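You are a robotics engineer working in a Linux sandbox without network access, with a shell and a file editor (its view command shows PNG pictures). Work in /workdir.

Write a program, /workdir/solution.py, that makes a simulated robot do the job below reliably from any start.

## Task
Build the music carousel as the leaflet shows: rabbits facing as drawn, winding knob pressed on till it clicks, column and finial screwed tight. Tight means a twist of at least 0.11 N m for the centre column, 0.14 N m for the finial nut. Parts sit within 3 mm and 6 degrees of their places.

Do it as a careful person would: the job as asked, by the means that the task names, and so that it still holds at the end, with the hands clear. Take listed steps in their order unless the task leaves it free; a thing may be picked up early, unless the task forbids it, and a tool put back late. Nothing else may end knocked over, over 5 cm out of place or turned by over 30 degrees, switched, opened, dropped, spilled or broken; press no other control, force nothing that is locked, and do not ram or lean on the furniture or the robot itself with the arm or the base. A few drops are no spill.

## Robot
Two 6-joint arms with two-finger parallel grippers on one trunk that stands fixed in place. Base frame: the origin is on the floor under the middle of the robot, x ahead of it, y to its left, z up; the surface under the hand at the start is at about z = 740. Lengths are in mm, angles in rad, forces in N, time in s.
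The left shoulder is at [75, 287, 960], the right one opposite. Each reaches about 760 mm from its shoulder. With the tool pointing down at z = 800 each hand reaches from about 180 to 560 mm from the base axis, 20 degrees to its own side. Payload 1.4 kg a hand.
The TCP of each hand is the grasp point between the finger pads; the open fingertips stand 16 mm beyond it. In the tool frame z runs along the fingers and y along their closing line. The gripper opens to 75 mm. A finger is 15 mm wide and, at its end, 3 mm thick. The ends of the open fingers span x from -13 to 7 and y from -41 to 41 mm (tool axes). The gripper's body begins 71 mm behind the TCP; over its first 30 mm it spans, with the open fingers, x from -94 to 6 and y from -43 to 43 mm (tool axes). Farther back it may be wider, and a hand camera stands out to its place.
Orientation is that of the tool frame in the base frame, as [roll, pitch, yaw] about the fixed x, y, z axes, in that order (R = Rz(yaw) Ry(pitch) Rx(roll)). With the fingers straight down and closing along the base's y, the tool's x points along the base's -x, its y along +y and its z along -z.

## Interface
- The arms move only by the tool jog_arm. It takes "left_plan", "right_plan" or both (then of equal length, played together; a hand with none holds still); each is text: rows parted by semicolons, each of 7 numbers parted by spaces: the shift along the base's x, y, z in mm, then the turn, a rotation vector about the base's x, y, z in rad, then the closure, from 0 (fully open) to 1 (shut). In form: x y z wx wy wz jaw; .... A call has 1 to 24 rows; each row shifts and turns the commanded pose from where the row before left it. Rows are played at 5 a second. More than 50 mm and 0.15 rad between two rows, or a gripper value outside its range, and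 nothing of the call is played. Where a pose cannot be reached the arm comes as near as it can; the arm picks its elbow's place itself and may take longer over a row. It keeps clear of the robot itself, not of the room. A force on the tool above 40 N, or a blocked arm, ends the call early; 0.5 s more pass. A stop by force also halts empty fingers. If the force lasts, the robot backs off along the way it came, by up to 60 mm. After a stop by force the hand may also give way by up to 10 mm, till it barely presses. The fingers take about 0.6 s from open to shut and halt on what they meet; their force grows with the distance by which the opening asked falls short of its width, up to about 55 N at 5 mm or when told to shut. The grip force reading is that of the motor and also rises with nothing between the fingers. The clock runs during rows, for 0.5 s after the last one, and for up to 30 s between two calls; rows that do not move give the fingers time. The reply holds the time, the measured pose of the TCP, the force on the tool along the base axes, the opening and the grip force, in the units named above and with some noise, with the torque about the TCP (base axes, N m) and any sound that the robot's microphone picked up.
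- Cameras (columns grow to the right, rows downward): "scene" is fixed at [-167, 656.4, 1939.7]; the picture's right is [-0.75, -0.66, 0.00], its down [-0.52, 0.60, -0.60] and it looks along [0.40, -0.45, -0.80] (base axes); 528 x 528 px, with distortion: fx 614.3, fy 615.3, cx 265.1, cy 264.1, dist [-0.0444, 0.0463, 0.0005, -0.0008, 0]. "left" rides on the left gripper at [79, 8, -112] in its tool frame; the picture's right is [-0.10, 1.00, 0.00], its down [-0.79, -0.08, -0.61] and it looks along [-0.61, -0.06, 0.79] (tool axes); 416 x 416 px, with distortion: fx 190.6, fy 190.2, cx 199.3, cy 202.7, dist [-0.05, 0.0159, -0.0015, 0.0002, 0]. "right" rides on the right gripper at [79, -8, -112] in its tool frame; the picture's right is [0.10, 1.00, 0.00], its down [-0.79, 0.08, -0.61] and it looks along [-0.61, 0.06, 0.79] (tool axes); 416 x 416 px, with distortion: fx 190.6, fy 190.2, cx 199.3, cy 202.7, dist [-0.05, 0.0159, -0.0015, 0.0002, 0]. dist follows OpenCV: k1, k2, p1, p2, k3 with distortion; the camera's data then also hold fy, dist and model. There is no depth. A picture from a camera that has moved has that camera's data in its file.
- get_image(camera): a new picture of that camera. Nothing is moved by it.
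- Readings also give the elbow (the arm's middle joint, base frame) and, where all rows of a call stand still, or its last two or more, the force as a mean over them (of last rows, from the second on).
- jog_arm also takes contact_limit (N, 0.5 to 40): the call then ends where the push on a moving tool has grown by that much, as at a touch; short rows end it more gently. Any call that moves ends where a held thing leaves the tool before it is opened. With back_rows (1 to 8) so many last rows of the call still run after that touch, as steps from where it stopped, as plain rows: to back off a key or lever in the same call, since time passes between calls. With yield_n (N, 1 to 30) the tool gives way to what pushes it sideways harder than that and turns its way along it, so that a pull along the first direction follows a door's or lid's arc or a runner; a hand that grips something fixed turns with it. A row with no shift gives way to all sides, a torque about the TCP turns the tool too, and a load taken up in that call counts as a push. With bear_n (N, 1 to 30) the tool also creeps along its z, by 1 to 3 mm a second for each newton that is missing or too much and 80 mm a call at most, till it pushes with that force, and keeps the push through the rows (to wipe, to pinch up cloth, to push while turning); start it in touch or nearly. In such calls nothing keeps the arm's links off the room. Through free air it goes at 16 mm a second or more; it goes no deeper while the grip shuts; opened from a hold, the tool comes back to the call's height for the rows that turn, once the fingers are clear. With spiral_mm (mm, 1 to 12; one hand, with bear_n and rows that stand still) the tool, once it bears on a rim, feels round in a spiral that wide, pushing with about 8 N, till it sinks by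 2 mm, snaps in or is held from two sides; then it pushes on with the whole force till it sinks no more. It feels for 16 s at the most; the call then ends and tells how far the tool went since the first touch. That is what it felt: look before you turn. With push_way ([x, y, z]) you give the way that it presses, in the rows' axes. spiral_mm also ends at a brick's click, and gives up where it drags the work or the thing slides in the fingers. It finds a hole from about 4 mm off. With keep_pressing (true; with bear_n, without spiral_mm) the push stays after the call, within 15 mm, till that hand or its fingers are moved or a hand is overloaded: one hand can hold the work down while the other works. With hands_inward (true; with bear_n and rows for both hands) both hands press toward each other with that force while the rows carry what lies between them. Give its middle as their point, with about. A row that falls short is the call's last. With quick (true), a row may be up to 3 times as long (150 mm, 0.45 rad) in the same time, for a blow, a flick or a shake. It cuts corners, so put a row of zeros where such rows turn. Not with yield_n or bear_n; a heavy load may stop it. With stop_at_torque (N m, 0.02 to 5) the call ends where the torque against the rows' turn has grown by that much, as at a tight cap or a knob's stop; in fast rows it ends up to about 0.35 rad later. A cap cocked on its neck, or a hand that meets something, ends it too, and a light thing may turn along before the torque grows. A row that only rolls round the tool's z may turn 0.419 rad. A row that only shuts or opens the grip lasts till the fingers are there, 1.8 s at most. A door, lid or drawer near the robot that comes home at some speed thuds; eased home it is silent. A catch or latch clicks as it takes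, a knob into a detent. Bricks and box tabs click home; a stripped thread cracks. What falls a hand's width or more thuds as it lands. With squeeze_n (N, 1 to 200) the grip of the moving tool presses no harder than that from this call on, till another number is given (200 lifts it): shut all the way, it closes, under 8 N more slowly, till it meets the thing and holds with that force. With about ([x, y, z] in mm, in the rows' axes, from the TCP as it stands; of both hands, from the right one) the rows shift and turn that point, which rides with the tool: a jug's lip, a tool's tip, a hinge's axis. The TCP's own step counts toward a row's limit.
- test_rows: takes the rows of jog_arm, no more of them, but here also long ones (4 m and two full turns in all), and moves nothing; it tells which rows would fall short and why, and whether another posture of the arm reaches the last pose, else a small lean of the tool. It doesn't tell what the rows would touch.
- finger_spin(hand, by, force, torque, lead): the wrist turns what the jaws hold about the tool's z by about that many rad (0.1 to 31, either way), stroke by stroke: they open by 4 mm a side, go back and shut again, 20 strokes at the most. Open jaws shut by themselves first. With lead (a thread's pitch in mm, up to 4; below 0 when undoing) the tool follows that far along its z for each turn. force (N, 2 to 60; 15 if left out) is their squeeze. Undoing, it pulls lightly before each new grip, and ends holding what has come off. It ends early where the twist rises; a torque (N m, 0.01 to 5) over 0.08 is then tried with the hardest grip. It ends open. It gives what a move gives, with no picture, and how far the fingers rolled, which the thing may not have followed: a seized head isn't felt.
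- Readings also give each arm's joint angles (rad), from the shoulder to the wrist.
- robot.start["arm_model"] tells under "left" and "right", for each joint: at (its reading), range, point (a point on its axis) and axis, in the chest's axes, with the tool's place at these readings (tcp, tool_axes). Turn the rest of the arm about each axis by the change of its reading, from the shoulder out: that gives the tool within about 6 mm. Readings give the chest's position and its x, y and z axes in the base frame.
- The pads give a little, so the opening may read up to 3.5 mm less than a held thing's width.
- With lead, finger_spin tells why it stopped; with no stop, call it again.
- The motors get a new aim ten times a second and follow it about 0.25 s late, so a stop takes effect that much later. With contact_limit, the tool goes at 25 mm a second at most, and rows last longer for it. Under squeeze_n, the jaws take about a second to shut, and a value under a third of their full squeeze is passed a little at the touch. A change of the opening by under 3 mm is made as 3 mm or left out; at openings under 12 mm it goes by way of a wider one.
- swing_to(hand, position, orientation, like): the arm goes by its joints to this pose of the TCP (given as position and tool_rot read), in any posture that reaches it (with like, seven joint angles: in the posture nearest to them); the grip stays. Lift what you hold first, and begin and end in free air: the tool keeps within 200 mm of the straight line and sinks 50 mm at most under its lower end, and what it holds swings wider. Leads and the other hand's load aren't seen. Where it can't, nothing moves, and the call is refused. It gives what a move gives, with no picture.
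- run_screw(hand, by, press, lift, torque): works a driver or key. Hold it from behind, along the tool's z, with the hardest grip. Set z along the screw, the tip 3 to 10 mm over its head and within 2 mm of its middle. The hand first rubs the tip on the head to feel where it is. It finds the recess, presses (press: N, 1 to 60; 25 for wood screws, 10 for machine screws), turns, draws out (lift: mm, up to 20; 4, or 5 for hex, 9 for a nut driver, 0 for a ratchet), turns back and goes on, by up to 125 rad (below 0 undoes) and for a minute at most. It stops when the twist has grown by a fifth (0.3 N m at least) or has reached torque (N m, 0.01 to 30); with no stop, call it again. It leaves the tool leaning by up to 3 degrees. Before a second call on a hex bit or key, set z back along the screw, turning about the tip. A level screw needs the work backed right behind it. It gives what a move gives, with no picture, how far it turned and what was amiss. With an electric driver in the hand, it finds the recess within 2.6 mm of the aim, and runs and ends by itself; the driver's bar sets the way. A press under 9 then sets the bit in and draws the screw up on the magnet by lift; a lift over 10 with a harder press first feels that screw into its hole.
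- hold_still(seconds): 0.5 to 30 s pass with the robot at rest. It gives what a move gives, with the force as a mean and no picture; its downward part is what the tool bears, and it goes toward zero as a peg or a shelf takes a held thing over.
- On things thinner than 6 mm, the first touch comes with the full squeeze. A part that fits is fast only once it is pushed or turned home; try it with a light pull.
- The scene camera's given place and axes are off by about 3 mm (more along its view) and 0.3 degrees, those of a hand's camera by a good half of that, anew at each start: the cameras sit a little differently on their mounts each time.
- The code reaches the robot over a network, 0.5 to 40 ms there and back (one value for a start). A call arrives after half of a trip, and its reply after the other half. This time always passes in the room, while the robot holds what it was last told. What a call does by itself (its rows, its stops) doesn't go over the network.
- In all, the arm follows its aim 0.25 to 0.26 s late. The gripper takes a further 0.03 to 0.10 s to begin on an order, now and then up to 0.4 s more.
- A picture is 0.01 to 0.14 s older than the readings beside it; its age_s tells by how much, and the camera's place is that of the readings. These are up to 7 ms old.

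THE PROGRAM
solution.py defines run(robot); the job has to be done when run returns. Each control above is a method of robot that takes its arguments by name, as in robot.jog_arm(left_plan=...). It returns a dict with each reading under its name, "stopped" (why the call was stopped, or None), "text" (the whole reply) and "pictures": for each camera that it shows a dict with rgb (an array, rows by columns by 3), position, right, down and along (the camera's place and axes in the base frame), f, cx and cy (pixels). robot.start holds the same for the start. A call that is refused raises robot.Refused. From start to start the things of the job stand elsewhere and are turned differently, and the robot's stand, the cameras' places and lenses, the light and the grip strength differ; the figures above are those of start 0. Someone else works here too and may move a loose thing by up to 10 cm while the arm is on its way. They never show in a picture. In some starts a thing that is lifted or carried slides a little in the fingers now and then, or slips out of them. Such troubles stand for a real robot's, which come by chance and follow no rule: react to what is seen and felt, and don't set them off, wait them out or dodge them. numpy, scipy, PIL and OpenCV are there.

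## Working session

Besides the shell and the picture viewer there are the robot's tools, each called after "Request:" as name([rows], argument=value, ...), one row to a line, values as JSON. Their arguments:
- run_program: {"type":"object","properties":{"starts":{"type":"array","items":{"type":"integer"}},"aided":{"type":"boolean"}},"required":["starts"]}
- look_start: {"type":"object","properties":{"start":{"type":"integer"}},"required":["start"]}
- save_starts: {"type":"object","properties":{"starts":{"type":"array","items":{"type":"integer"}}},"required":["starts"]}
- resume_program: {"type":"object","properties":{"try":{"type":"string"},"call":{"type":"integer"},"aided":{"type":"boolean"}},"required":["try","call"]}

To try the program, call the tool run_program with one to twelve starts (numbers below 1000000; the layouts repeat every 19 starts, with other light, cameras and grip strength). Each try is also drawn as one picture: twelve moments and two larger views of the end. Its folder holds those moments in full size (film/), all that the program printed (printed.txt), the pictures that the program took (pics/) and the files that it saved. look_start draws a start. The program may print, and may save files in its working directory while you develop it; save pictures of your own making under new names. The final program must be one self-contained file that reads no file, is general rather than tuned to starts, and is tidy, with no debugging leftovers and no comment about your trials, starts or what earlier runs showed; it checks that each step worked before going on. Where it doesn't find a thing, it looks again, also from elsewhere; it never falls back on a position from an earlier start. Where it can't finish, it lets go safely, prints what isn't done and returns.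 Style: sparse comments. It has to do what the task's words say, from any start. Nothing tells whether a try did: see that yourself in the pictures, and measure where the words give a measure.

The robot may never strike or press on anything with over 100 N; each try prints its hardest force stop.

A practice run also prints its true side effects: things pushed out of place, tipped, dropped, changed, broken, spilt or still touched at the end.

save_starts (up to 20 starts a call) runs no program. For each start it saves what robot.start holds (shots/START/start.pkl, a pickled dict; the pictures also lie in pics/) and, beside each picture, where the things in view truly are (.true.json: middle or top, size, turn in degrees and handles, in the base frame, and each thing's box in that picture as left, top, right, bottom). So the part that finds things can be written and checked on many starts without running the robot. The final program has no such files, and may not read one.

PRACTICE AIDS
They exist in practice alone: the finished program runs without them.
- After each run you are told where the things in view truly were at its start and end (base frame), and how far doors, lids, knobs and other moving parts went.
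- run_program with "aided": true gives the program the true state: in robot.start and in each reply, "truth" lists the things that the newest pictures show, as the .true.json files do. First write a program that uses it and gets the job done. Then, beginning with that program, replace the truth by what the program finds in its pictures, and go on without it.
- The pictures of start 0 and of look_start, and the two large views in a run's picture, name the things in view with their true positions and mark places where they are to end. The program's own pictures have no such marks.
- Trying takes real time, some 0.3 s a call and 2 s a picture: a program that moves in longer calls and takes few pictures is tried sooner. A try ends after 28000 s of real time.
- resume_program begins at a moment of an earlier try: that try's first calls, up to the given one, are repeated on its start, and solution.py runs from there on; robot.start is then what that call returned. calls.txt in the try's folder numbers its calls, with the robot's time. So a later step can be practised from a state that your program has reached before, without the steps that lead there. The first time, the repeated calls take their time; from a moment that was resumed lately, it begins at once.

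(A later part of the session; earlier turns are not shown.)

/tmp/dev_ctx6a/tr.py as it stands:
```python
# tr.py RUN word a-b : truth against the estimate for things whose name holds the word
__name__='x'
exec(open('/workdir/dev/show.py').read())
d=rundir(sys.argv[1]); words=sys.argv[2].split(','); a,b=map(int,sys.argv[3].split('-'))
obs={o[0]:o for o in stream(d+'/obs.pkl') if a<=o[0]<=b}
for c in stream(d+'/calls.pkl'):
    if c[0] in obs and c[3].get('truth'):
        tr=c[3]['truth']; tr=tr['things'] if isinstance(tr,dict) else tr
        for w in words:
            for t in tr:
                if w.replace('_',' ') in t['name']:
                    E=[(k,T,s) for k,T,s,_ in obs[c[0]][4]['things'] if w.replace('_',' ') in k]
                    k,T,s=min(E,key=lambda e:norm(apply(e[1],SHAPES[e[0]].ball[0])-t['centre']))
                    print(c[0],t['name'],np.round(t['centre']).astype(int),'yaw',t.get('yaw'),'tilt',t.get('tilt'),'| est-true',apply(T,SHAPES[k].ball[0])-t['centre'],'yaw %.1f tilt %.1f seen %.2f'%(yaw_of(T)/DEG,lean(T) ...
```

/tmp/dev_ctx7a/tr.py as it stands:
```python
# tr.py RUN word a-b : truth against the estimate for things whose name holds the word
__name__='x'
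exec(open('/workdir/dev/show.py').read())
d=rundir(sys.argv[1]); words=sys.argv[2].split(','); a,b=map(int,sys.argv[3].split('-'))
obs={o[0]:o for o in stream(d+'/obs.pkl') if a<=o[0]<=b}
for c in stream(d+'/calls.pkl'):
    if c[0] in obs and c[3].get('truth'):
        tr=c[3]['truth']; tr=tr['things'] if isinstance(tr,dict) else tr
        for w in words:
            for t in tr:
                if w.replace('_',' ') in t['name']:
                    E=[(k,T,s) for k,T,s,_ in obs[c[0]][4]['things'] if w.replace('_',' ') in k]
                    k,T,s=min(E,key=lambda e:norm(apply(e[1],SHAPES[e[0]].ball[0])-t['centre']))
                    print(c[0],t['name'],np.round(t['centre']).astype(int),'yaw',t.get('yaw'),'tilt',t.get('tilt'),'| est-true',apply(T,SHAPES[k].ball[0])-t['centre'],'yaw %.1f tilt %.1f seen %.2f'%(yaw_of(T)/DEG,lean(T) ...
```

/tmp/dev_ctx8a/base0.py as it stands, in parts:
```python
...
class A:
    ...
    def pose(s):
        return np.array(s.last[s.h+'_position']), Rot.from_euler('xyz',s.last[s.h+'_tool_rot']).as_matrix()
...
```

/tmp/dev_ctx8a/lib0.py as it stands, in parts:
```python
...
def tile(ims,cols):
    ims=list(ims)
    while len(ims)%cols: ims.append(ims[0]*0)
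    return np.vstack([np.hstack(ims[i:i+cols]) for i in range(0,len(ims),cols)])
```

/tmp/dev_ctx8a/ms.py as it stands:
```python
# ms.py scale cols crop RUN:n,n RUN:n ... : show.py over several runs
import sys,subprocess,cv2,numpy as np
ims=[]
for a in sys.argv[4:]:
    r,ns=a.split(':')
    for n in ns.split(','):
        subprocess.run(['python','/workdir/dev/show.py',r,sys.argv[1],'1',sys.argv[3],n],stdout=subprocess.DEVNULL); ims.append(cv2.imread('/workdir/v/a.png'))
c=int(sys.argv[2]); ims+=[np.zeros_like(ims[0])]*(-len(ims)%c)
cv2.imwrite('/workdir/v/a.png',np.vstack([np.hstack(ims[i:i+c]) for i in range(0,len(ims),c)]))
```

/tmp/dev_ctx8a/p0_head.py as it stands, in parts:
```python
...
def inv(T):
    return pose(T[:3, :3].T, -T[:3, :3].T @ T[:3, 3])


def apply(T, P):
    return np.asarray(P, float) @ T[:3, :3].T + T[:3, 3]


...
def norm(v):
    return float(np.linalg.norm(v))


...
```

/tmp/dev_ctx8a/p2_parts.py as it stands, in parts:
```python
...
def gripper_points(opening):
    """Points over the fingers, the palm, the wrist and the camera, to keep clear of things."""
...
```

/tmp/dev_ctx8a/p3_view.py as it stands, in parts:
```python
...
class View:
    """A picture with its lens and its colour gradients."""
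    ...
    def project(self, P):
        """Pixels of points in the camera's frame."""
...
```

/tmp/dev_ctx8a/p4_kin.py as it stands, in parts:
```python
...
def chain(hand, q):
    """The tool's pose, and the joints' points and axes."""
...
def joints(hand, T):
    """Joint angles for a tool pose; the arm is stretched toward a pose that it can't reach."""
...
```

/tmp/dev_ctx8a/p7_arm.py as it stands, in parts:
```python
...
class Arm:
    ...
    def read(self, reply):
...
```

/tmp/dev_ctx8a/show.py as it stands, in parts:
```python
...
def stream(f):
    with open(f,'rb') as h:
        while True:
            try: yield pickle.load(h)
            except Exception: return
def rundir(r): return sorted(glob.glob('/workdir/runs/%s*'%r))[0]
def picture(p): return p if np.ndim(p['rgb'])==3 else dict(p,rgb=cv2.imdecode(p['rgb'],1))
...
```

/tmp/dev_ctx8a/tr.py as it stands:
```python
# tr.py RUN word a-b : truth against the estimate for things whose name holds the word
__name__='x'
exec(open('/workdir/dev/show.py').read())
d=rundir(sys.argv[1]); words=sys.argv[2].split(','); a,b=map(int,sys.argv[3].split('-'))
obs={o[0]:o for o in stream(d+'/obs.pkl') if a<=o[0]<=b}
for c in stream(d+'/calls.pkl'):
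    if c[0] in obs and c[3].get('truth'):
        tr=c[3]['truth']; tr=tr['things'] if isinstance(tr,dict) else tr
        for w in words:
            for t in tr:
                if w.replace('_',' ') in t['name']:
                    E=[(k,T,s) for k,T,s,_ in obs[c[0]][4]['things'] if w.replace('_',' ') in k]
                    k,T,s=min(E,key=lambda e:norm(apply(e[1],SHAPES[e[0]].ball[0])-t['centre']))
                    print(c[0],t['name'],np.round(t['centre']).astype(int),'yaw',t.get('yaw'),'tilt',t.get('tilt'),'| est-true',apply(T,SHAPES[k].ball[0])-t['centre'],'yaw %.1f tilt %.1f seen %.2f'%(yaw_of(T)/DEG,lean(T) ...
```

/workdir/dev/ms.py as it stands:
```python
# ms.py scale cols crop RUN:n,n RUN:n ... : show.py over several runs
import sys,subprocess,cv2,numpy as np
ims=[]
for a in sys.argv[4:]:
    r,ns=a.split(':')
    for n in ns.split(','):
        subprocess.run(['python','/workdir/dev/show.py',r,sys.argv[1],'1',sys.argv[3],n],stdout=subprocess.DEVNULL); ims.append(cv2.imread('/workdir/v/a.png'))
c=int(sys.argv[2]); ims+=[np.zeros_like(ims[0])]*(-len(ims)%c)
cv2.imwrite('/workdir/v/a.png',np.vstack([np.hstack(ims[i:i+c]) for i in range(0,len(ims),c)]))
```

View /workdir/v/a.png

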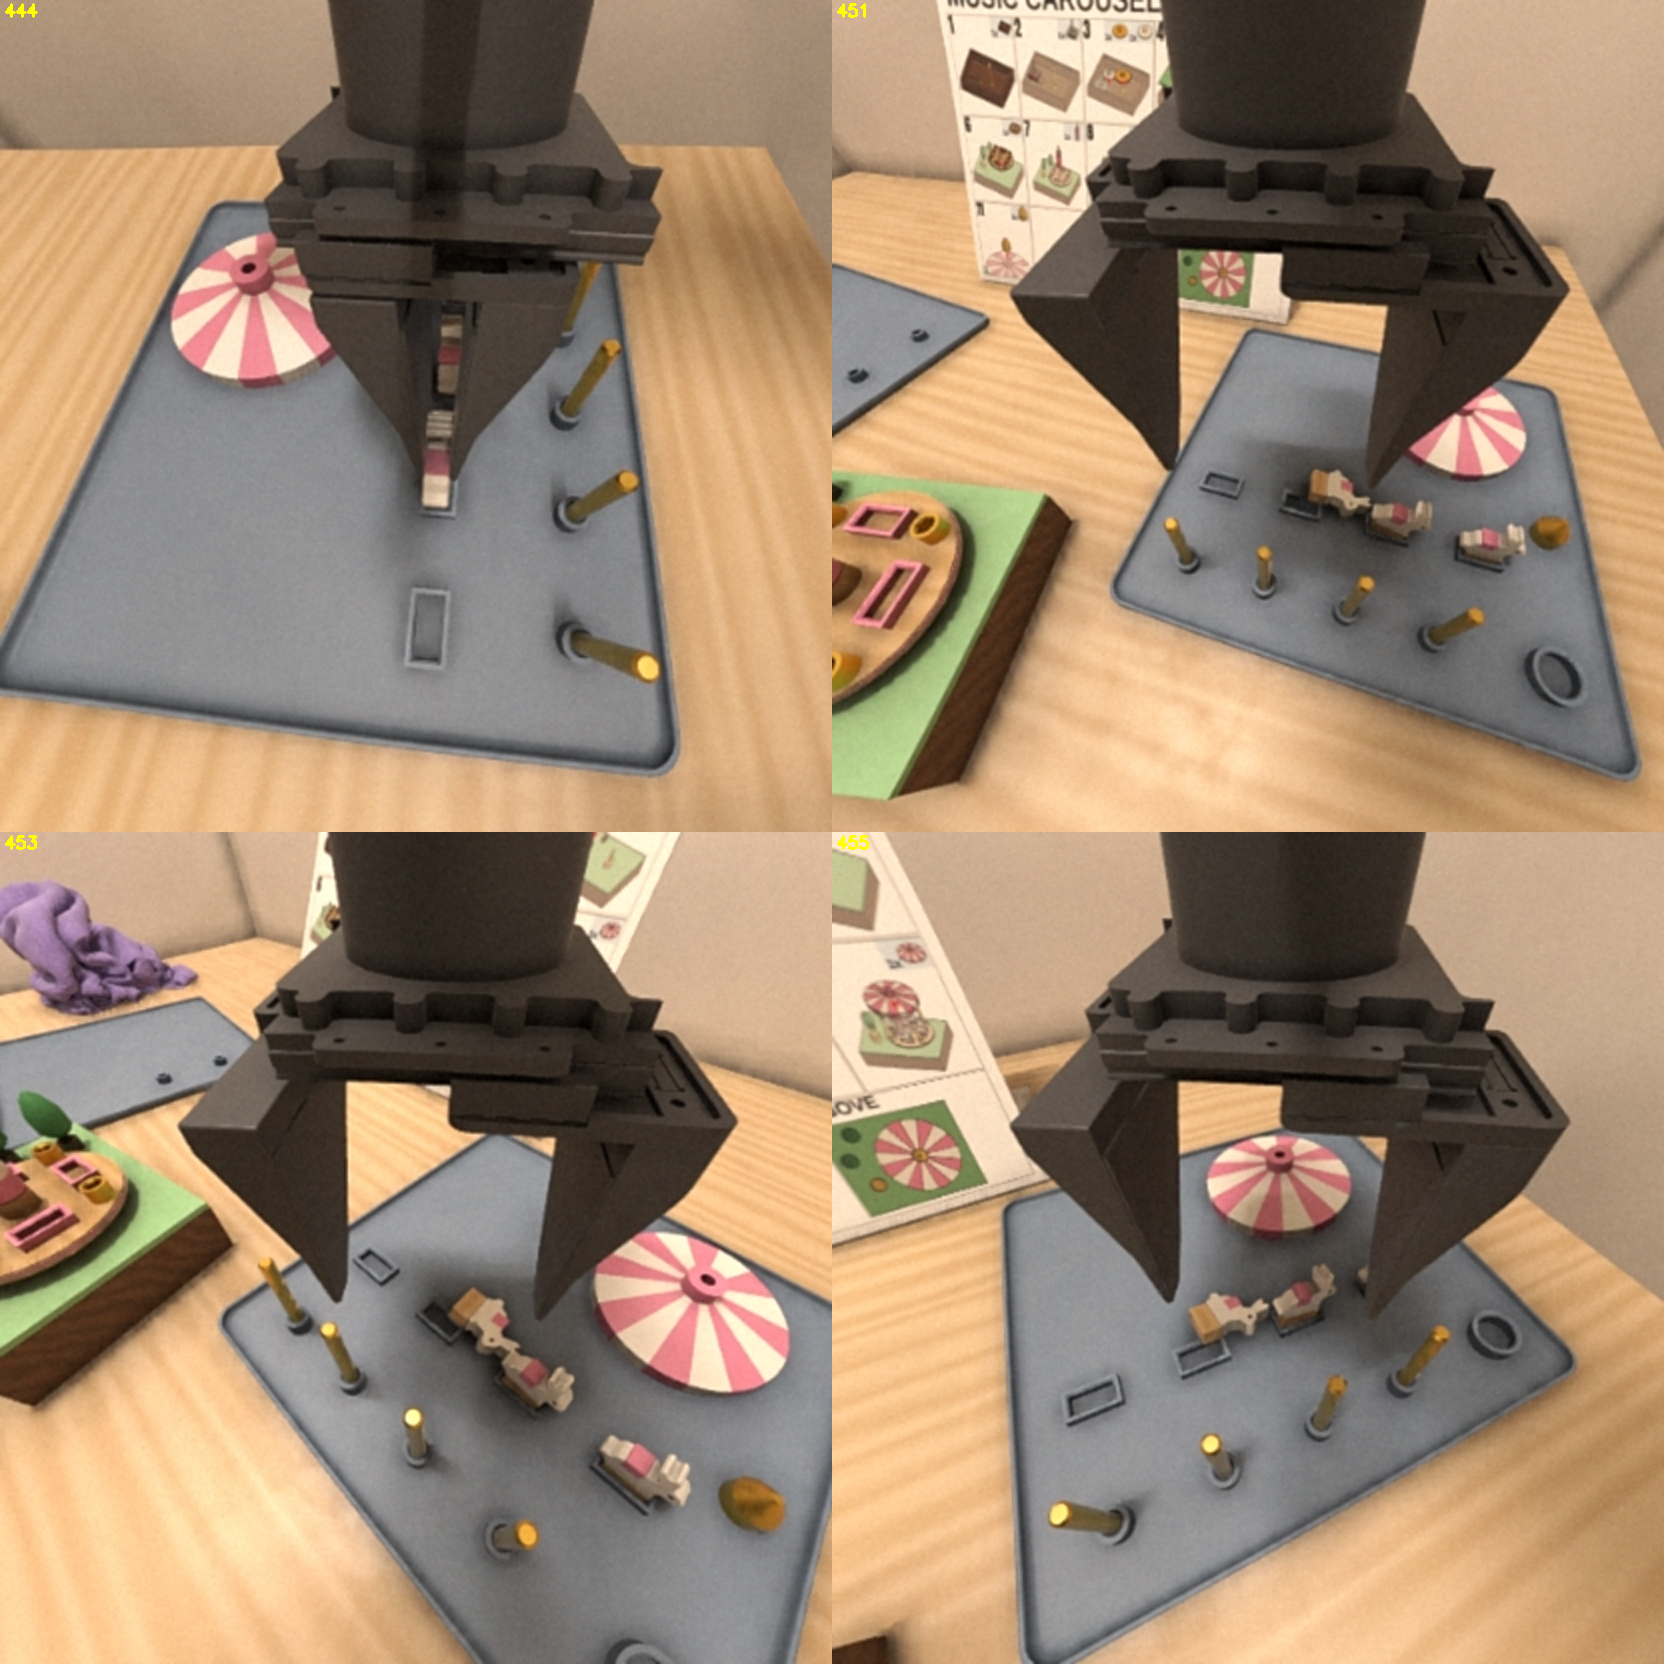

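```bash
cd /workdir && for d in runs/024* runs/025* runs/029*; do grep -H -B1 "left the tool\|has slipped out" $d/log.txt | grep ">>\|TROUBLE\|slipped" | cut -c1-130 | sed 's/runs\///;s/log.txt//;s/(right hand)//;s/(left hand)//;s/the held thing left the tool.*/LEFT/' | grep -v "raise\|Trouble:" ; done | head -50
```

```text
024_start5/:[658 1032s] >> jog_arm stopped in row 5 : LEFT
024_start5/:[658 1032s] TROUBLE the right arm was stopped: stopped in row 5 : LEFT
025_start2/:[132 209s] >> jog_arm stopped in row 4 : LEFT
025_start2/:[132 209s] TROUBLE the left arm was stopped: stopped in row 4 : LEFT
029_start30/:[445 668s] >> jog_arm stopped in row 10 : LEFT
029_start30/:[445 668s] TROUBLE the rabbit has slipped out
029_start33/:[112 167s] >> jog_arm stopped in row 3 : LEFT
029_start33/:[112 167s] TROUBLE the deck has slipped out
029_start33/:[132 204s] >> jog_arm stopped in row 5 : LEFT
029_start33/:[132 204s] TROUBLE the deck has slipped out
029_start36/:[468 740s] >> jog_arm stopped in row 8 : LEFT
029_start36/:[468 740s] TROUBLE the pole has slipped out
029_start45/:[706 1060s] >> jog_arm stopped in row 7 : LEFT
029_start45/:[706 1060s] TROUBLE the pole has slipped out
029_start45/:[1165 1797s] >> jog_arm stopped in row 4 : LEFT
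029_start45/:[1165 1797s] TROUBLE the finial has slipped out
```

```bash
cd /workdir && for r in 37 38 42 45; do echo "== $r"; dev/L 029_start$r "TROUBLE\|====.*pole\|====.*finial\|sighted\|moved" | tail -22 | cut -c1-150; done
```

```text
== 37
[452 700s] ==== step 14 mount pole real 1242
[480 737s] ==== step 15 mount pole real 1312
[507 772s] ==== step 16 mount pole real 1380
[522 795s]   moved pole 5.83 21.28 38.65 [-9.6  -0.41  0.01  0.2  -8.79 -1.24]
[538 816s] TROUBLE the pole has left its seat
[546 836s] sighted pole [346.19  87.13 793.72] 90.7 0.6 33.89 0.95
[548 841s] sighted pole [345.9   86.68 794.69] 91.57 0.46 36.95 0.77
[548 841s] TROUBLE there is no way to carry the pole
[557 880s] sighted pole [346.21  84.73 795.07] 92.17 0.5 29.66 0.6
[559 885s] sighted pole [344.64  84.83 796.32] 92.98 0.4 35.18 0.69
[559 885s] TROUBLE there is no way to carry the pole
[568 925s] sighted pole [344.8   87.34 796.36] 77.28 0.53 36.28 0.85
[570 930s] sighted pole [343.75  89.55 797.49] 82.07 0.51 45.8 0.75
[570 930s] TROUBLE there is no way to carry the pole
[579 970s] sighted pole [343.86  87.05 798.75] 76.71 0.72 34.68 0.6
[581 975s] sighted pole [344.36  89.36 796.99] 77.15 0.6 46.68 0.67
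[581 975s] TROUBLE there is no way to carry the pole
== 38
[478 738s] ==== step 14 mount pole real 1336
[507 778s] ==== step 15 mount pole real 1412
[531 810s] ==== step 16 mount pole real 1482
[547 833s]   moved pole 10.84 33.08 37.83 [-13.29   0.23   5.33   0.01 -13.16   1.37]
[563 854s] TROUBLE the pole has left its seat
[632 1009s] TROUBLE the pole can't be found
[700 1160s] TROUBLE the pole can't be found
[768 1309s] TROUBLE the pole can't be found
[836 1460s] TROUBLE the pole can't be found
== 42
[13 30s]   moved case 19.24 216.59 589.55 [-61.65  20.25  -0.     0.     0.     0.1 ]
[13 30s]   moved case 216.59 471.19 609.38 [ 8.88 -0.61 -0.01  0.    0.    0.03]
[462 718s] ==== step 14 mount pole real 1303
[488 756s] ==== step 15 mount pole real 1377
[508 784s] ==== step 16 mount pole real 1435
[535 822s] ==== step 17 mount pole real 1507
[547 843s]   moved pole 9.2 20.29 28.57 [-8.16  0.97 -8.09 -0.93 -6.52 -2.43]
[623 938s]   moved pole 0.39 16.38 24.59 [ 4.15  1.47  7.89 -0.15  2.86 -4.57]
[652 987s] TROUBLE the pole has left its seat
[663 1017s] TROUBLE the right arm was stopped: out of reach
[676 1051s] TROUBLE the right arm was stopped: out of reach
[689 1085s] TROUBLE the right arm was stopped: out of reach
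[701 1115s] sighted pole [326.09  21.04 792.85] 90.0 0.0 9.23 -0.26
[706 1129s] TROUBLE the right arm was stopped: out of reach
    if self.sighted(arm, view, part, guesses[0]):
  File "solution.py", line 1659, in sighted
== 45
[706 1060s] TROUBLE the pole has slipped out
[714 1075s] sighted pole [ 422.59 -200.22  747.89] 86.84 0.89 45.73 1.0
[716 1080s] sighted pole [ 423.48 -199.69  747.76] 86.23 1.0 46.33 0.98
[848 1284s] TROUBLE the pole has left its seat
[856 1304s] sighted pole [474.8  -24.14 738.71] 3.84 0.13 40.8 -0.45
[864 1319s] sighted pole [457.7  -33.81 744.39] 90.02 1.0 30.02 0.98
[866 1324s] sighted pole [457.24 -33.37 744.23] 89.94 1.0 25.81 0.95
[944 1460s]   moved pole 9.02 19.04 26.31 [-6.5  -0.65 -6.03  0.48 -4.7  -1.4 ]
[1048 1624s] ==== step 15 mount pole real 3335
[1078 1666s] ==== step 16 mount pole real 3416
[1103 1702s] ==== step 17 mount pole real 3472
[1153 1777s] ==== step 19 screw_on finial real 3609
[1164 1794s]   moved finial 12.95 40.05 56.89 [ 1.47  0.09  8.03 -0.09 -2.93  0.17]
[1165 1797s] TROUBLE the finial has slipped out
[1173 1811s] sighted finial [ 504.33 -427.85  744.45] 0.51 0.93 49.08 0.99
[1175 1816s] sighted finial [ 504.04 -427.83  745.29] 0.92 0.98 49.06 0.97
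[1289 1977s] TROUBLE the finial doesn't go in
[1308 2009s] sighted finial [ 504.39 -426.55  744.14] 5.37 0.93 30.92 1.0
[1310 2014s] sighted finial [ 502.71 -426.66  745.23] 2.48 0.97 49.86 0.95
[1418 2169s] TROUBLE the finial doesn't go in
[1438 2202s] sighted finial [ 504.12 -426.35  742.96] 1.02 0.96 36.23 0.99
[1440 2206s] sighted finial [ 503.23 -426.78  744.05] 0.75 0.98 49.06 0.95
```

```bash
cd /workdir && cat > /tmp/so.py <<'E'
__name__='x'
exec(open('/workdir/dev/show.py').read())
import re
for r,n in (('024_start5',658),('025_start2',132),('029_start30',445),('029_start33',112),('029_start33',132),('029_start36',468),('029_start45',706),('029_start45',1165)):
    print(r,n)
    for c in stream(rundir(r)+'/calls.pkl'):
        if n-4<=c[0]<=n:
            rep=c[3]; h=[k[:-5] for k in c[2] if k.endswith('_plan')]
            if h: print('  ',c[0],round(rep['time_s'],1),np.round(rep[h[0]+'_position']),rep[h[0]+'_opening'],len(c[2][h[0]+'_plan'].split(';')),(rep['stopped'] or '')[:20])
        if c[0]>n: break
E
python /tmp/so.py
```

```text
024_start5 658
   655 1027.9 [ 493. -441.  766.] 34.8 2 
   657 1030.0 [ 494. -443.  768.] 20.8 2 
   658 1032.4 [ 494. -442.  790.] 0.0 5 stopped in row 5 (ri
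025_start2 132
   128 204.4 [547. 363. 775.] 25.0 2 
   130 206.3 [546. 363. 792.] 25.0 5 
   132 208.8 [548. 364. 847.] 0.0 22 stopped in row 4 (le
029_start30 445
   441 662.4 [ 468. -270.  794.] 9.1 2 
   443 664.5 [ 468. -269.  816.] 9.1 5 
   445 667.8 [ 461. -242.  902.] 0.0 24 stopped in row 10 (r
029_start33 112
   108 163.0 [545. 376. 777.] 25.1 2 
   110 165.0 [545. 377. 793.] 25.1 5 
   112 166.6 [546. 377. 844.] 20.2 21 stopped in row 3 (le
029_start33 132
   128 199.3 [545. 372. 773.] 25.1 2 
   130 201.2 [542. 372. 786.] 25.1 5 
   132 203.8 [545. 371. 855.] 0.0 22 stopped in row 5 (le
029_start36 468
   464 734.1 [ 404. -173.  813.] 6.9 2 
   466 736.5 [ 403. -173.  832.] 6.9 5 
   468 740.0 [ 407. -136.  931.] 0.0 14 stopped in row 8 (ri
029_start45 706
   702 1054.6 [ 403. -192.  812.] 6.8 2 
   704 1056.8 [ 404. -192.  835.] 6.8 5 
   706 1060.0 [ 406. -168.  921.] 0.0 14 stopped in row 7 (ri
029_start45 1165
   1161 1791.7 [ 505. -436.  764.] 20.9 2 
   1163 1794.0 [ 504. -436.  783.] 20.5 5 
   1165 1796.9 [ 504. -436.  840.] 0.0 24 stopped in row 4 (ri
```

```bash
cd /workdir && dev/L 029_start45 -v align | awk '/\[706 /,/==== step 15/' | grep -v "entered\|jiggled" | cut -c1-150 | head -70
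```

```text
[706 1060s] >> jog_arm stopped in row 7 (right hand): the held thing left the tool; the commanded pose is now the measured one ['stopped in row 7 (rig
[706 1060s] TROUBLE the pole has slipped out
[710 1067s] check case 443.17 340.77
[710 1067s] check base tray 361.71 346.62
[710 1067s] check top tray 464.91 421.72
[712 1071s] guesses [(array([ 425., -200.,  748.]), 90)]
[714 1075s] sighted pole [ 422.59 -200.22  747.89] 86.84 0.89 45.73 1.0
[716 1080s] sighted pole [ 423.48 -199.69  747.76] 86.23 1.0 46.33 0.98
[716 1080s] way pole 11.35 right [ 0.   0.3  0.7  1.7  0.7 -0.  -0.6] [ 0.  -0.   1.2  0.9  1.1  0.   1.1]
[718 1091s] seen pole 0.92 59.57 0.99
[723 1098s] grip 6.8 7.2 [-1.05  0.85  1.53  0.97  0.32 -0.42] 0.81
[725 1101s] held 0.96 47.47 [-1.08  0.1   1.4  -0.11  0.09  0.55] 6.8
[728 1110s] held 1.0 47.47 [-1.05  0.23  1.26 -0.11  0.1   0.2 ] 6.8
[741 1123s] down [-1.03  0.35 -2.29] 1.0 (array([ -0.12,   0.04, -88.24]), 0.74)
[745 1128s] way pole 3.75 right [-32.    0.4   1.    1.4   0.7   0.6  -1.6] [53.6  0.2  0.3  2.7 -0.7 -0.3 -0.2]
[748 1137s] seen pole 0.96 57.4 0.97
[755 1144s] grip 6.8 7.2 [-1.28  0.54  0.94 -0.32 -0.51  0.52] 1.0
[757 1146s] held 0.98 51.25 [-1.31  0.49  0.97 -0.11 -0.56  0.56] 6.8
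[760 1154s] held 1.0 53.64 [-1.36  0.54  1.02 -0.12 -0.63  0.7 ] 6.8
[774 1169s] down [1.89 1.98 0.67] 1.0 (array([ -0.11,   0.1 , -88.43]), 0.79)
[778 1174s] way pole 0.26 right [ 6.6  0.3  0.5  1.8  0.7 -0.   0. ] [ 7.2  0.7  0.6  1.4  1.  -0.  -0.1]
[780 1180s] seen pole 0.92 48.41 0.86
[789 1189s] grip 6.8 7.2 [-1.12  0.65 -0.06 -0.5  -0.85 -0.67] 0.96
[791 1192s] held 0.91 50.8 [-0.81  0.79 -0.05 -0.63 -0.62  0.15] 6.8
[793 1196s] held 0.83 48.54 [-1.43  0.86  0.02 -0.69 -1.14  0.17] 6.8
[799 1206s] down [-0.31  0.6  10.64] 0.61 (array([ -1.01,   1.74, -29.66]), 0.6)
[809 1220s] down [ 0.96  0.29 10.28] 0.54 (array([ -1.06,   1.91, -29.57]), 0.6)
[822 1237s] down [1.07 2.83 9.84] 0.47 (array([ -0.77,   2.01, -30.01]), 0.58)
[837 1254s]   stays pole 6.87 8.95 18.84 [-5.12 -0.68 -3.05  0.53 -3.71  0.65]
[837 1254s] down [-2.19 -0.96 -2.4 ] 0.36 (array([ -0.5 ,   1.83, -30.7 ]), 0.57)
[842 1276s] straightened -30.7 -6.8
[846 1281s] aside 0.07 41.09 -0.04
[848 1284s]   stays pole 1.53 0.13 0.59 [ 1.88  0.19 -1.79 -1.42 13.56 -0.48]
[848 1284s] placed pole [ 0.01  0.03 -0.02 -0.24  0.11 -0.  ] 0.04 38.36 0.09
[848 1284s] TROUBLE the pole has left its seat
[852 1296s] check case 434.76 319.53
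[852 1296s] check base tray 360.71 345.99
[852 1296s] check top tray 465.45 421.88
[854 1301s] guesses [(array([478., -23., 740.]), 0)]
[856 1304s] sighted pole [474.8  -24.14 738.71] 3.84 0.13 40.8 -0.45
[858 1308s] guesses []
[860 1312s] guesses []
[862 1316s] guesses [(array([456., -34., 744.]), 90)]
[864 1319s] sighted pole [457.7  -33.81 744.39] 90.02 1.0 30.02 0.98
[866 1324s] sighted pole [457.24 -33.37 744.23] 89.94 1.0 25.81 0.95
[866 1324s] way pole 12.87 left [ 0.  -0.7  1.3  0.7  1.2  0.   2. ] [ 0.  -0.1  0.6  2.   0.6  0.   1.5]
[870 1347s] seen pole 0.5 58.78 0.99
[885 1362s] grip 6.1 7.2 [-1.08  0.16  1.94 -0.53 -1.07 -0.41] 0.88
[887 1365s] held 0.7 13.98 [-1.14 -0.01  1.83  0.12 -1.14 -0.18] 6.1
[890 1372s] held 0.95 17.17 [-1.29 -0.26  0.96  0.21 -1.89 -0.05] 6.1
[895 1379s] down [-1.79 -0.13 -0.2 ] 0.99 (array([ -0.08,   0.05, -91.46]), 0.92)
[899 1384s] way pole 3.35 left [-32.    0.3   0.9   1.7   0.8   0.5  -1.1] [57.3 -1.1  0.9  1.6 -0.2 -0.5 -0.3]
[902 1394s] seen pole 0.96 62.89 0.94
[907 1398s] grip 6.8 7.2 [ 0.08 -0.38  0.89 -0.08 -0.55 -0.1 ] 0.98
[909 1400s] held 0.99 55.88 [ 0.09 -0.47  0.92  0.12 -0.59 -0.41] 6.8
[912 1411s] held 1.0 57.48 [-0.07 -0.45  1.31  0.13 -0.96 -0.31] 6.8
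[922 1421s] down [0.09 0.23 0.39] 1.0 (array([ -0.12,   0.1 , -88.2 ]), 0.79)
[926 1426s] way pole 0.33 right [7.1 0.3 0.5 1.8 0.7 0.  0. ] [ 6.6  0.7  0.7  1.3  1.  -0.  -0. ]
[930 1441s] seen pole 0.97 47.53 0.76
[935 1447s] grip 6.8 7.2 [-2.22  0.08 -1.13 -0.1  -0.45  0.34] 0.79
[937 1449s] held 0.88 47.12 [-2.57  0.27 -1.11 -0.21 -0.75  0.01] 6.8
[939 1453s] held 0.78 44.82 [-2.85  0.28 -1.12 -0.2  -0.97 -0.01] 6.8
[944 1460s]   moved pole 9.02 19.04 26.31 [-6.5  -0.65 -6.03  0.48 -4.7  -1.4 ]
[944 1460s] down [6.07 4.55 5.96] 0.72 (array([-1.6 ,  1.69, -8.97]), 0.56)
[953 1470s] poor case 1194.16 522.33
[953 1470s]   stays case 522.33 524.32 1195.49 [-0.01 -0.01  0.   -0.   -0.   -0.02]
[953 1470s]   stays pole 7.77 10.22 20.5 [ 0.45  0.14  0.39  0.09  0.72 -0.42]
[957 1475s] poor case 1201.41 522.11
[957 1475s]   stays case 522.11 523.56 1202.09 [-0.01 -0.01  0.   -0.   -0.   -0.03]
[957 1475s]   stays pole 9.21 10.28 20.16 [-1.7   0.17 -0.81 -0.01 -1.73 -0.51]
```

```bash
cd /workdir && grep -h "would meet\|out of reach" runs/029_start4[12]/log.txt | grep ">>" | cut -c1-420 | head -8; RAW=1 python dev/ms.py 1.3 3 0 029_start37:546,548 029_start38:563,568 029_start42:663,660 2>&1 | tail -1; dev/L 029_start38 -v align | awk '/\[547 /,/\[580 /' | cut -c1-150
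```

```text
[440 611s] >> jog_arm None ["left hand out of reach, approached as far as the arm can: row 1 (row 1: the arm would meet the robot's body; short by 4.0 mm and 0.017 rad)"]
[482 684s] >> jog_arm None ["left hand out of reach, approached as far as the arm can: row 1 (row 1: the arm would meet the robot's body; short by 4.0 mm and 0.017 rad)"]
[663 1017s] >> jog_arm None ["right hand out of reach, approached as far as the arm can: row 12 (row 12: the arm would meet the robot's body; short by 4.0 mm and 0.017 rad)"]
[676 1051s] >> jog_arm None ["right hand out of reach, approached as far as the arm can: row 12 (row 12: the arm would meet the robot's body; short by 7.0 mm and 0.017 rad)"]
[689 1085s] >> jog_arm None ["right hand out of reach, approached as far as the arm can: row 12 (row 12: the arm would meet the robot's body; short by 5.0 mm and 0.017 rad)"]
[706 1129s] >> jog_arm None ["right hand out of reach, approached as far as the arm can: row 12 (row 12: the arm would meet the robot's body; short by 7.0 mm and 0.017 rad)"]
ValueError: need at least one array to concatenate
[547 833s]   moved pole 10.84 33.08 37.83 [-13.29   0.23   5.33   0.01 -13.16   1.37]
[547 833s] held 0.87 37.83 [-15.2    0.21   5.23   0.04 -13.79   1.37] 6.6
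[555 845s] entered [-1.15 -1.21  1.35] level 10.4
[557 846s] down [ 0.74  0.74 -3.97] 0.46 (array([ 0.21, -0.11,  1.55]), 0.67)
[560 850s] >> jog_arm None ['heard: thud']
[561 850s] aside 0.16 34.59 -0.21
[563 854s]   stays pole 1.65 2.76 6.58 [ 1.2  -0.47 -1.86  3.26  8.23  0.02]
[563 854s] placed pole [-0.03 -0.03 -0.1   0.2  -0.08  0.  ] 0.05 33.05 -0.03
[563 854s] TROUBLE the pole has left its seat
[566 863s] check case 653.69 547.28
[566 863s] check base tray 414.92 405.28
[566 863s] check top tray 510.65 458.79
[568 869s] guesses []
[570 873s] guesses []
[572 878s] guesses []
[574 882s] guesses []
[576 886s] guesses []
[578 889s] guesses []
[580 892s] guesses []
```

View /workdir/v/a.png

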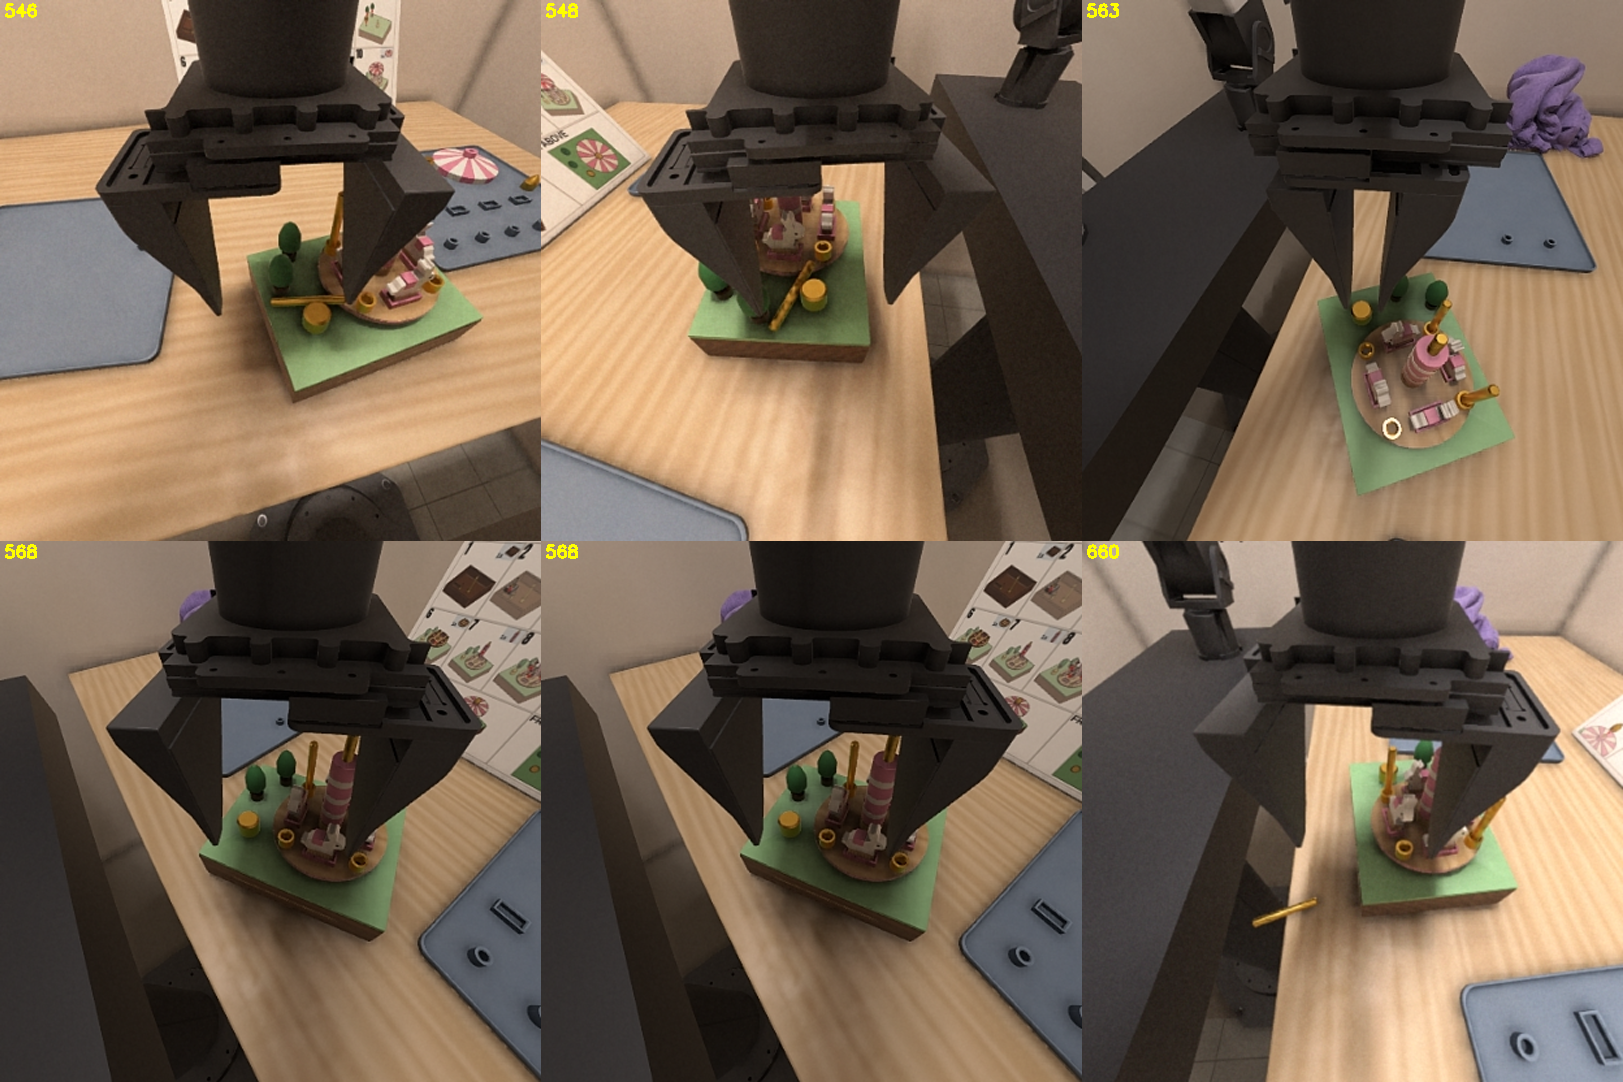

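```bash
cd /workdir && cat > /tmp/body.py <<'E'
__name__='x'
exec(open('/workdir/dev/show.py').read())
for r,ns in (('029_start41',(440,482)),('029_start42',(663,676,689,706))):
    for c in stream(rundir(r)+'/calls.pkl'):
        if c[0] in ns:
            rep=c[3]; h=[k[:-5] for k in c[2] if k.endswith('_plan')][0]
            T=pose(Rotation.from_euler('xyz',rep[h+'_tool_rot']).as_matrix(),rep[h+'_position']); q=joints(h,T); P=apply(T,gripper_points(rep[h+'_opening']))
            print(r,c[0],h,T[:3,3],q,'minx',P[P[:,0].argmin()],'wrist',chain(h,q)[1][3:5].round(), 'cam',apply(T,[79,0,-112]).round())
# closest approach of gripper points to x small in normal runs
for d in sorted(glob.glob('/workdir/runs/029*')):
    best=[]
    for c in stream(d+'/calls.pkl'):
        if c[1]=='jog_arm':
            rep=c[3]; h=[k[:-5] for k in c[2] if k.endswith('_plan')][0]
            T=pose(Rotation.from_euler('xyz',rep[h+'_tool_rot']).as_matrix(),rep[h+'_position']); P=apply(T,gripper_points(rep[h+'_opening'])[-120:]); P=P[np.abs(P[:,1])<330]
            if len(P): best.append((*P[P[:,0].argmin()].round(),c[0]))
    print(d[-7:],np.array(sorted(best)[:2]).tolist())
E
python /tmp/body.py
```

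```text
029_start41 440 left [313.3  39.5 829.1] [-1.25  0.7   1.99  0.59 -0.91  1.47] minx [ 95.15  -1.83 859.57] wrist [[171. -33. 968.]
 [167. -23. 895.]] cam [278.  17. 960.]
029_start41 482 left [311.7  39.  830. ] [-1.25  0.6   2.16  0.35 -0.89  1.68] minx [ 90.83  27.46 866.18] wrist [[160.  -0. 974.]
 [160.  -3. 900.]] cam [277.  23. 962.]
029_start42 663 right [ 213.8 -150.5  832. ] [ 0.87  0.17  2.28  0.75 -0.01 -0.53] minx [ 154.81 -143.72  898.75] wrist [[ 232.  -97. 1070.]
 [ 229. -101.  996.]] cam [ 206. -224.  947.]
029_start42 676 right [ 214.1 -152.5  832. ] [ 0.86  0.16  2.29  0.75 -0.01 -0.53] minx [ 154.7  -145.13  898.33] wrist [[ 232. -100. 1070.]
 [ 229. -103.  996.]] cam [ 205. -226.  947.]
029_start42 689 right [ 214.2 -153.1  832.8] [ 0.86  0.16  2.29  0.75 -0.01 -0.53] minx [ 154.89 -146.11  899.25] wrist [[ 232. -100. 1071.]
 [ 229. -104.  997.]] cam [ 205. -227.  948.]
029_start42 706 right [ 215.2 -154.4  831.7] [ 0.85  0.16  2.29  0.75 -0.01 -0.53] minx [ 156.16 -146.46  898.28] wrist [[ 234. -101. 1069.]
 [ 231. -104.  996.]] cam [ 206. -227.  947.]
start30 [[191.0, 82.0, 890.0, 31.0], [191.0, 82.0, 962.0, 32.0]]
start33 [[174.0, 90.0, 948.0, 22.0], [175.0, 88.0, 878.0, 21.0]]
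start35 [[137.0, 308.0, 1084.0, 1.0], [183.0, -140.0, 1028.0, 9.0]]
start36 [[179.0, 76.0, 963.0, 25.0], [182.0, 73.0, 892.0, 24.0]]
start37 [[191.0, 80.0, 983.0, 578.0], [194.0, 73.0, 979.0, 567.0]]
start38 [[147.0, -272.0, 1000.0, 587.0], [147.0, -272.0, 1000.0, 791.0]]
start41 [[90.0, 31.0, 874.0, 479.0], [91.0, 27.0, 866.0, 482.0]]
start42 [[83.0, -215.0, 1006.0, 693.0], [84.0, -214.0, 1006.0, 667.0]]
start43 [[217.0, 6.0, 1048.0, 568.0], [222.0, -7.0, 960.0, 459.0]]
start45 [[161.0, 80.0, 955.0, 23.0], [163.0, 78.0, 883.0, 22.0]]
start46 [[135.0, 320.0, 1114.0, 1.0], [189.0, -120.0, 1031.0, 9.0]]
start53 [[188.0, -5.0, 937.0, 423.0], [188.0, -5.0, 941.0, 420.0]]
```

View /workdir/start0/pics/000_scene.png

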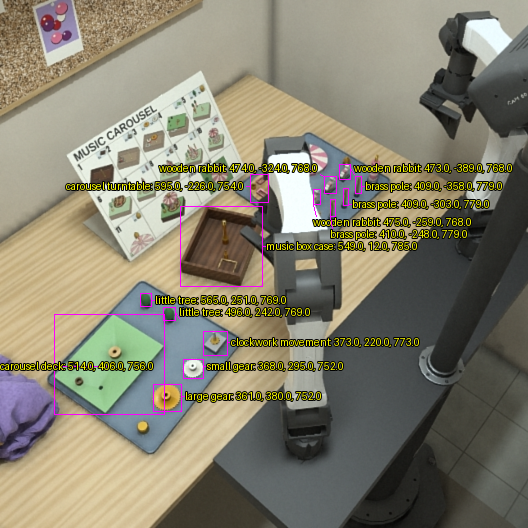

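```bash
cd /workdir && python dev/tr.py 029_start45 pole 700-800 | grep "pole0\|pole " | awk '!s[$1]++' | cut -c1-130 | head -5; cat > /tmp/tp.py <<'E'
__name__='x'
exec(open('/workdir/dev/show.py').read())
ims=[]
for r,ns in (('029_start45',(716,718,725,748,757,902,909)),):
    obs={o[0]:o for o in stream(rundir(r)+'/obs.pkl') if o[0] in ns}
    for c in stream(rundir(r)+'/calls.pkl'):
        if c[0] in ns:
            _,hand,_,cam,st,_=obs[c[0]]; v=View(picture(c[3]['pictures'][hand]))
            T=[T for k,T,_,_ in st['things'] if k=='pole'][0]; u=v.project(apply(inv(cam)@T,[[0,0,34],[0,0,68]])).round().astype(int)
            a=np.pad(np.asarray(v.rgb,np.uint8),((60,60),(60,60),(0,0)))[u[0,1]+10:u[0,1]+110,u[0,0]+10:u[0,0]+110]
            a=cv2.resize(a[::-1,::-1,::-1],None,fx=4,fy=4,interpolation=cv2.INTER_CUBIC); ims.append(a)
            print(c[0],[(t['name'],t['centre'],t.get('tilt'),t.get('size')) for t in (c[3].get('truth') or []) if 'pole' in t['name'] and norm(np.array(t['centre'])-apply(T,[0,0,34]))<15])
cv2.imwrite('/workdir/v/a.png',tile(ims,4))
E
python /tmp/tp.py
```

```text
701 brass pole [ 405 -194  779] yaw -89.0 tilt 0 | est-true [-2.67  1.91 -0.12] yaw -88.2 tilt 0.1 seen 0.99
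703 brass pole [ 405 -194  779] yaw -88.0 tilt 0 | est-true [-2.7   2.22 -0.1 ] yaw -88.2 tilt 0.2 seen 0.90
705 brass pole [ 406 -193  801] yaw -88.0 tilt 0 | est-true [-3.1   1.49 -0.08] yaw -88.1 tilt 0.5 seen 0.95
710 brass pole [ 407 -229  749] yaw -35.0 tilt 90 | est-true [ -2.98 -18.11  29.9 ] yaw -88.2 tilt 0.1 seen 0.99
712 brass pole [ 407 -229  749] yaw -35.0 tilt 90 | est-true [-3.69  1.06  0.  ] yaw -34.6 tilt 89.7 seen 0.93
716 [('brass pole', [407.0, -229.0, 749.0], 90, [8.0, 8.0, 68.0])]
718 [('brass pole', [407.0, -229.0, 749.0], 90, [8.0, 8.0, 68.0])]
725 [('brass pole', [403.0, -229.0, 769.0], 90, [8.0, 8.0, 68.0])]
748 [('brass pole', [546.0, -255.0, 749.0], 90, [8.0, 8.0, 68.0])]
757 [('brass pole', [546.0, -255.0, 766.0], 90, [8.0, 8.0, 68.0])]
902 [('brass pole', [422.0, 276.0, 749.0], 90, [8.0, 8.0, 68.0])]
909 [('brass pole', [423.0, 275.0, 768.0], 91, [8.0, 8.0, 68.0])]
```

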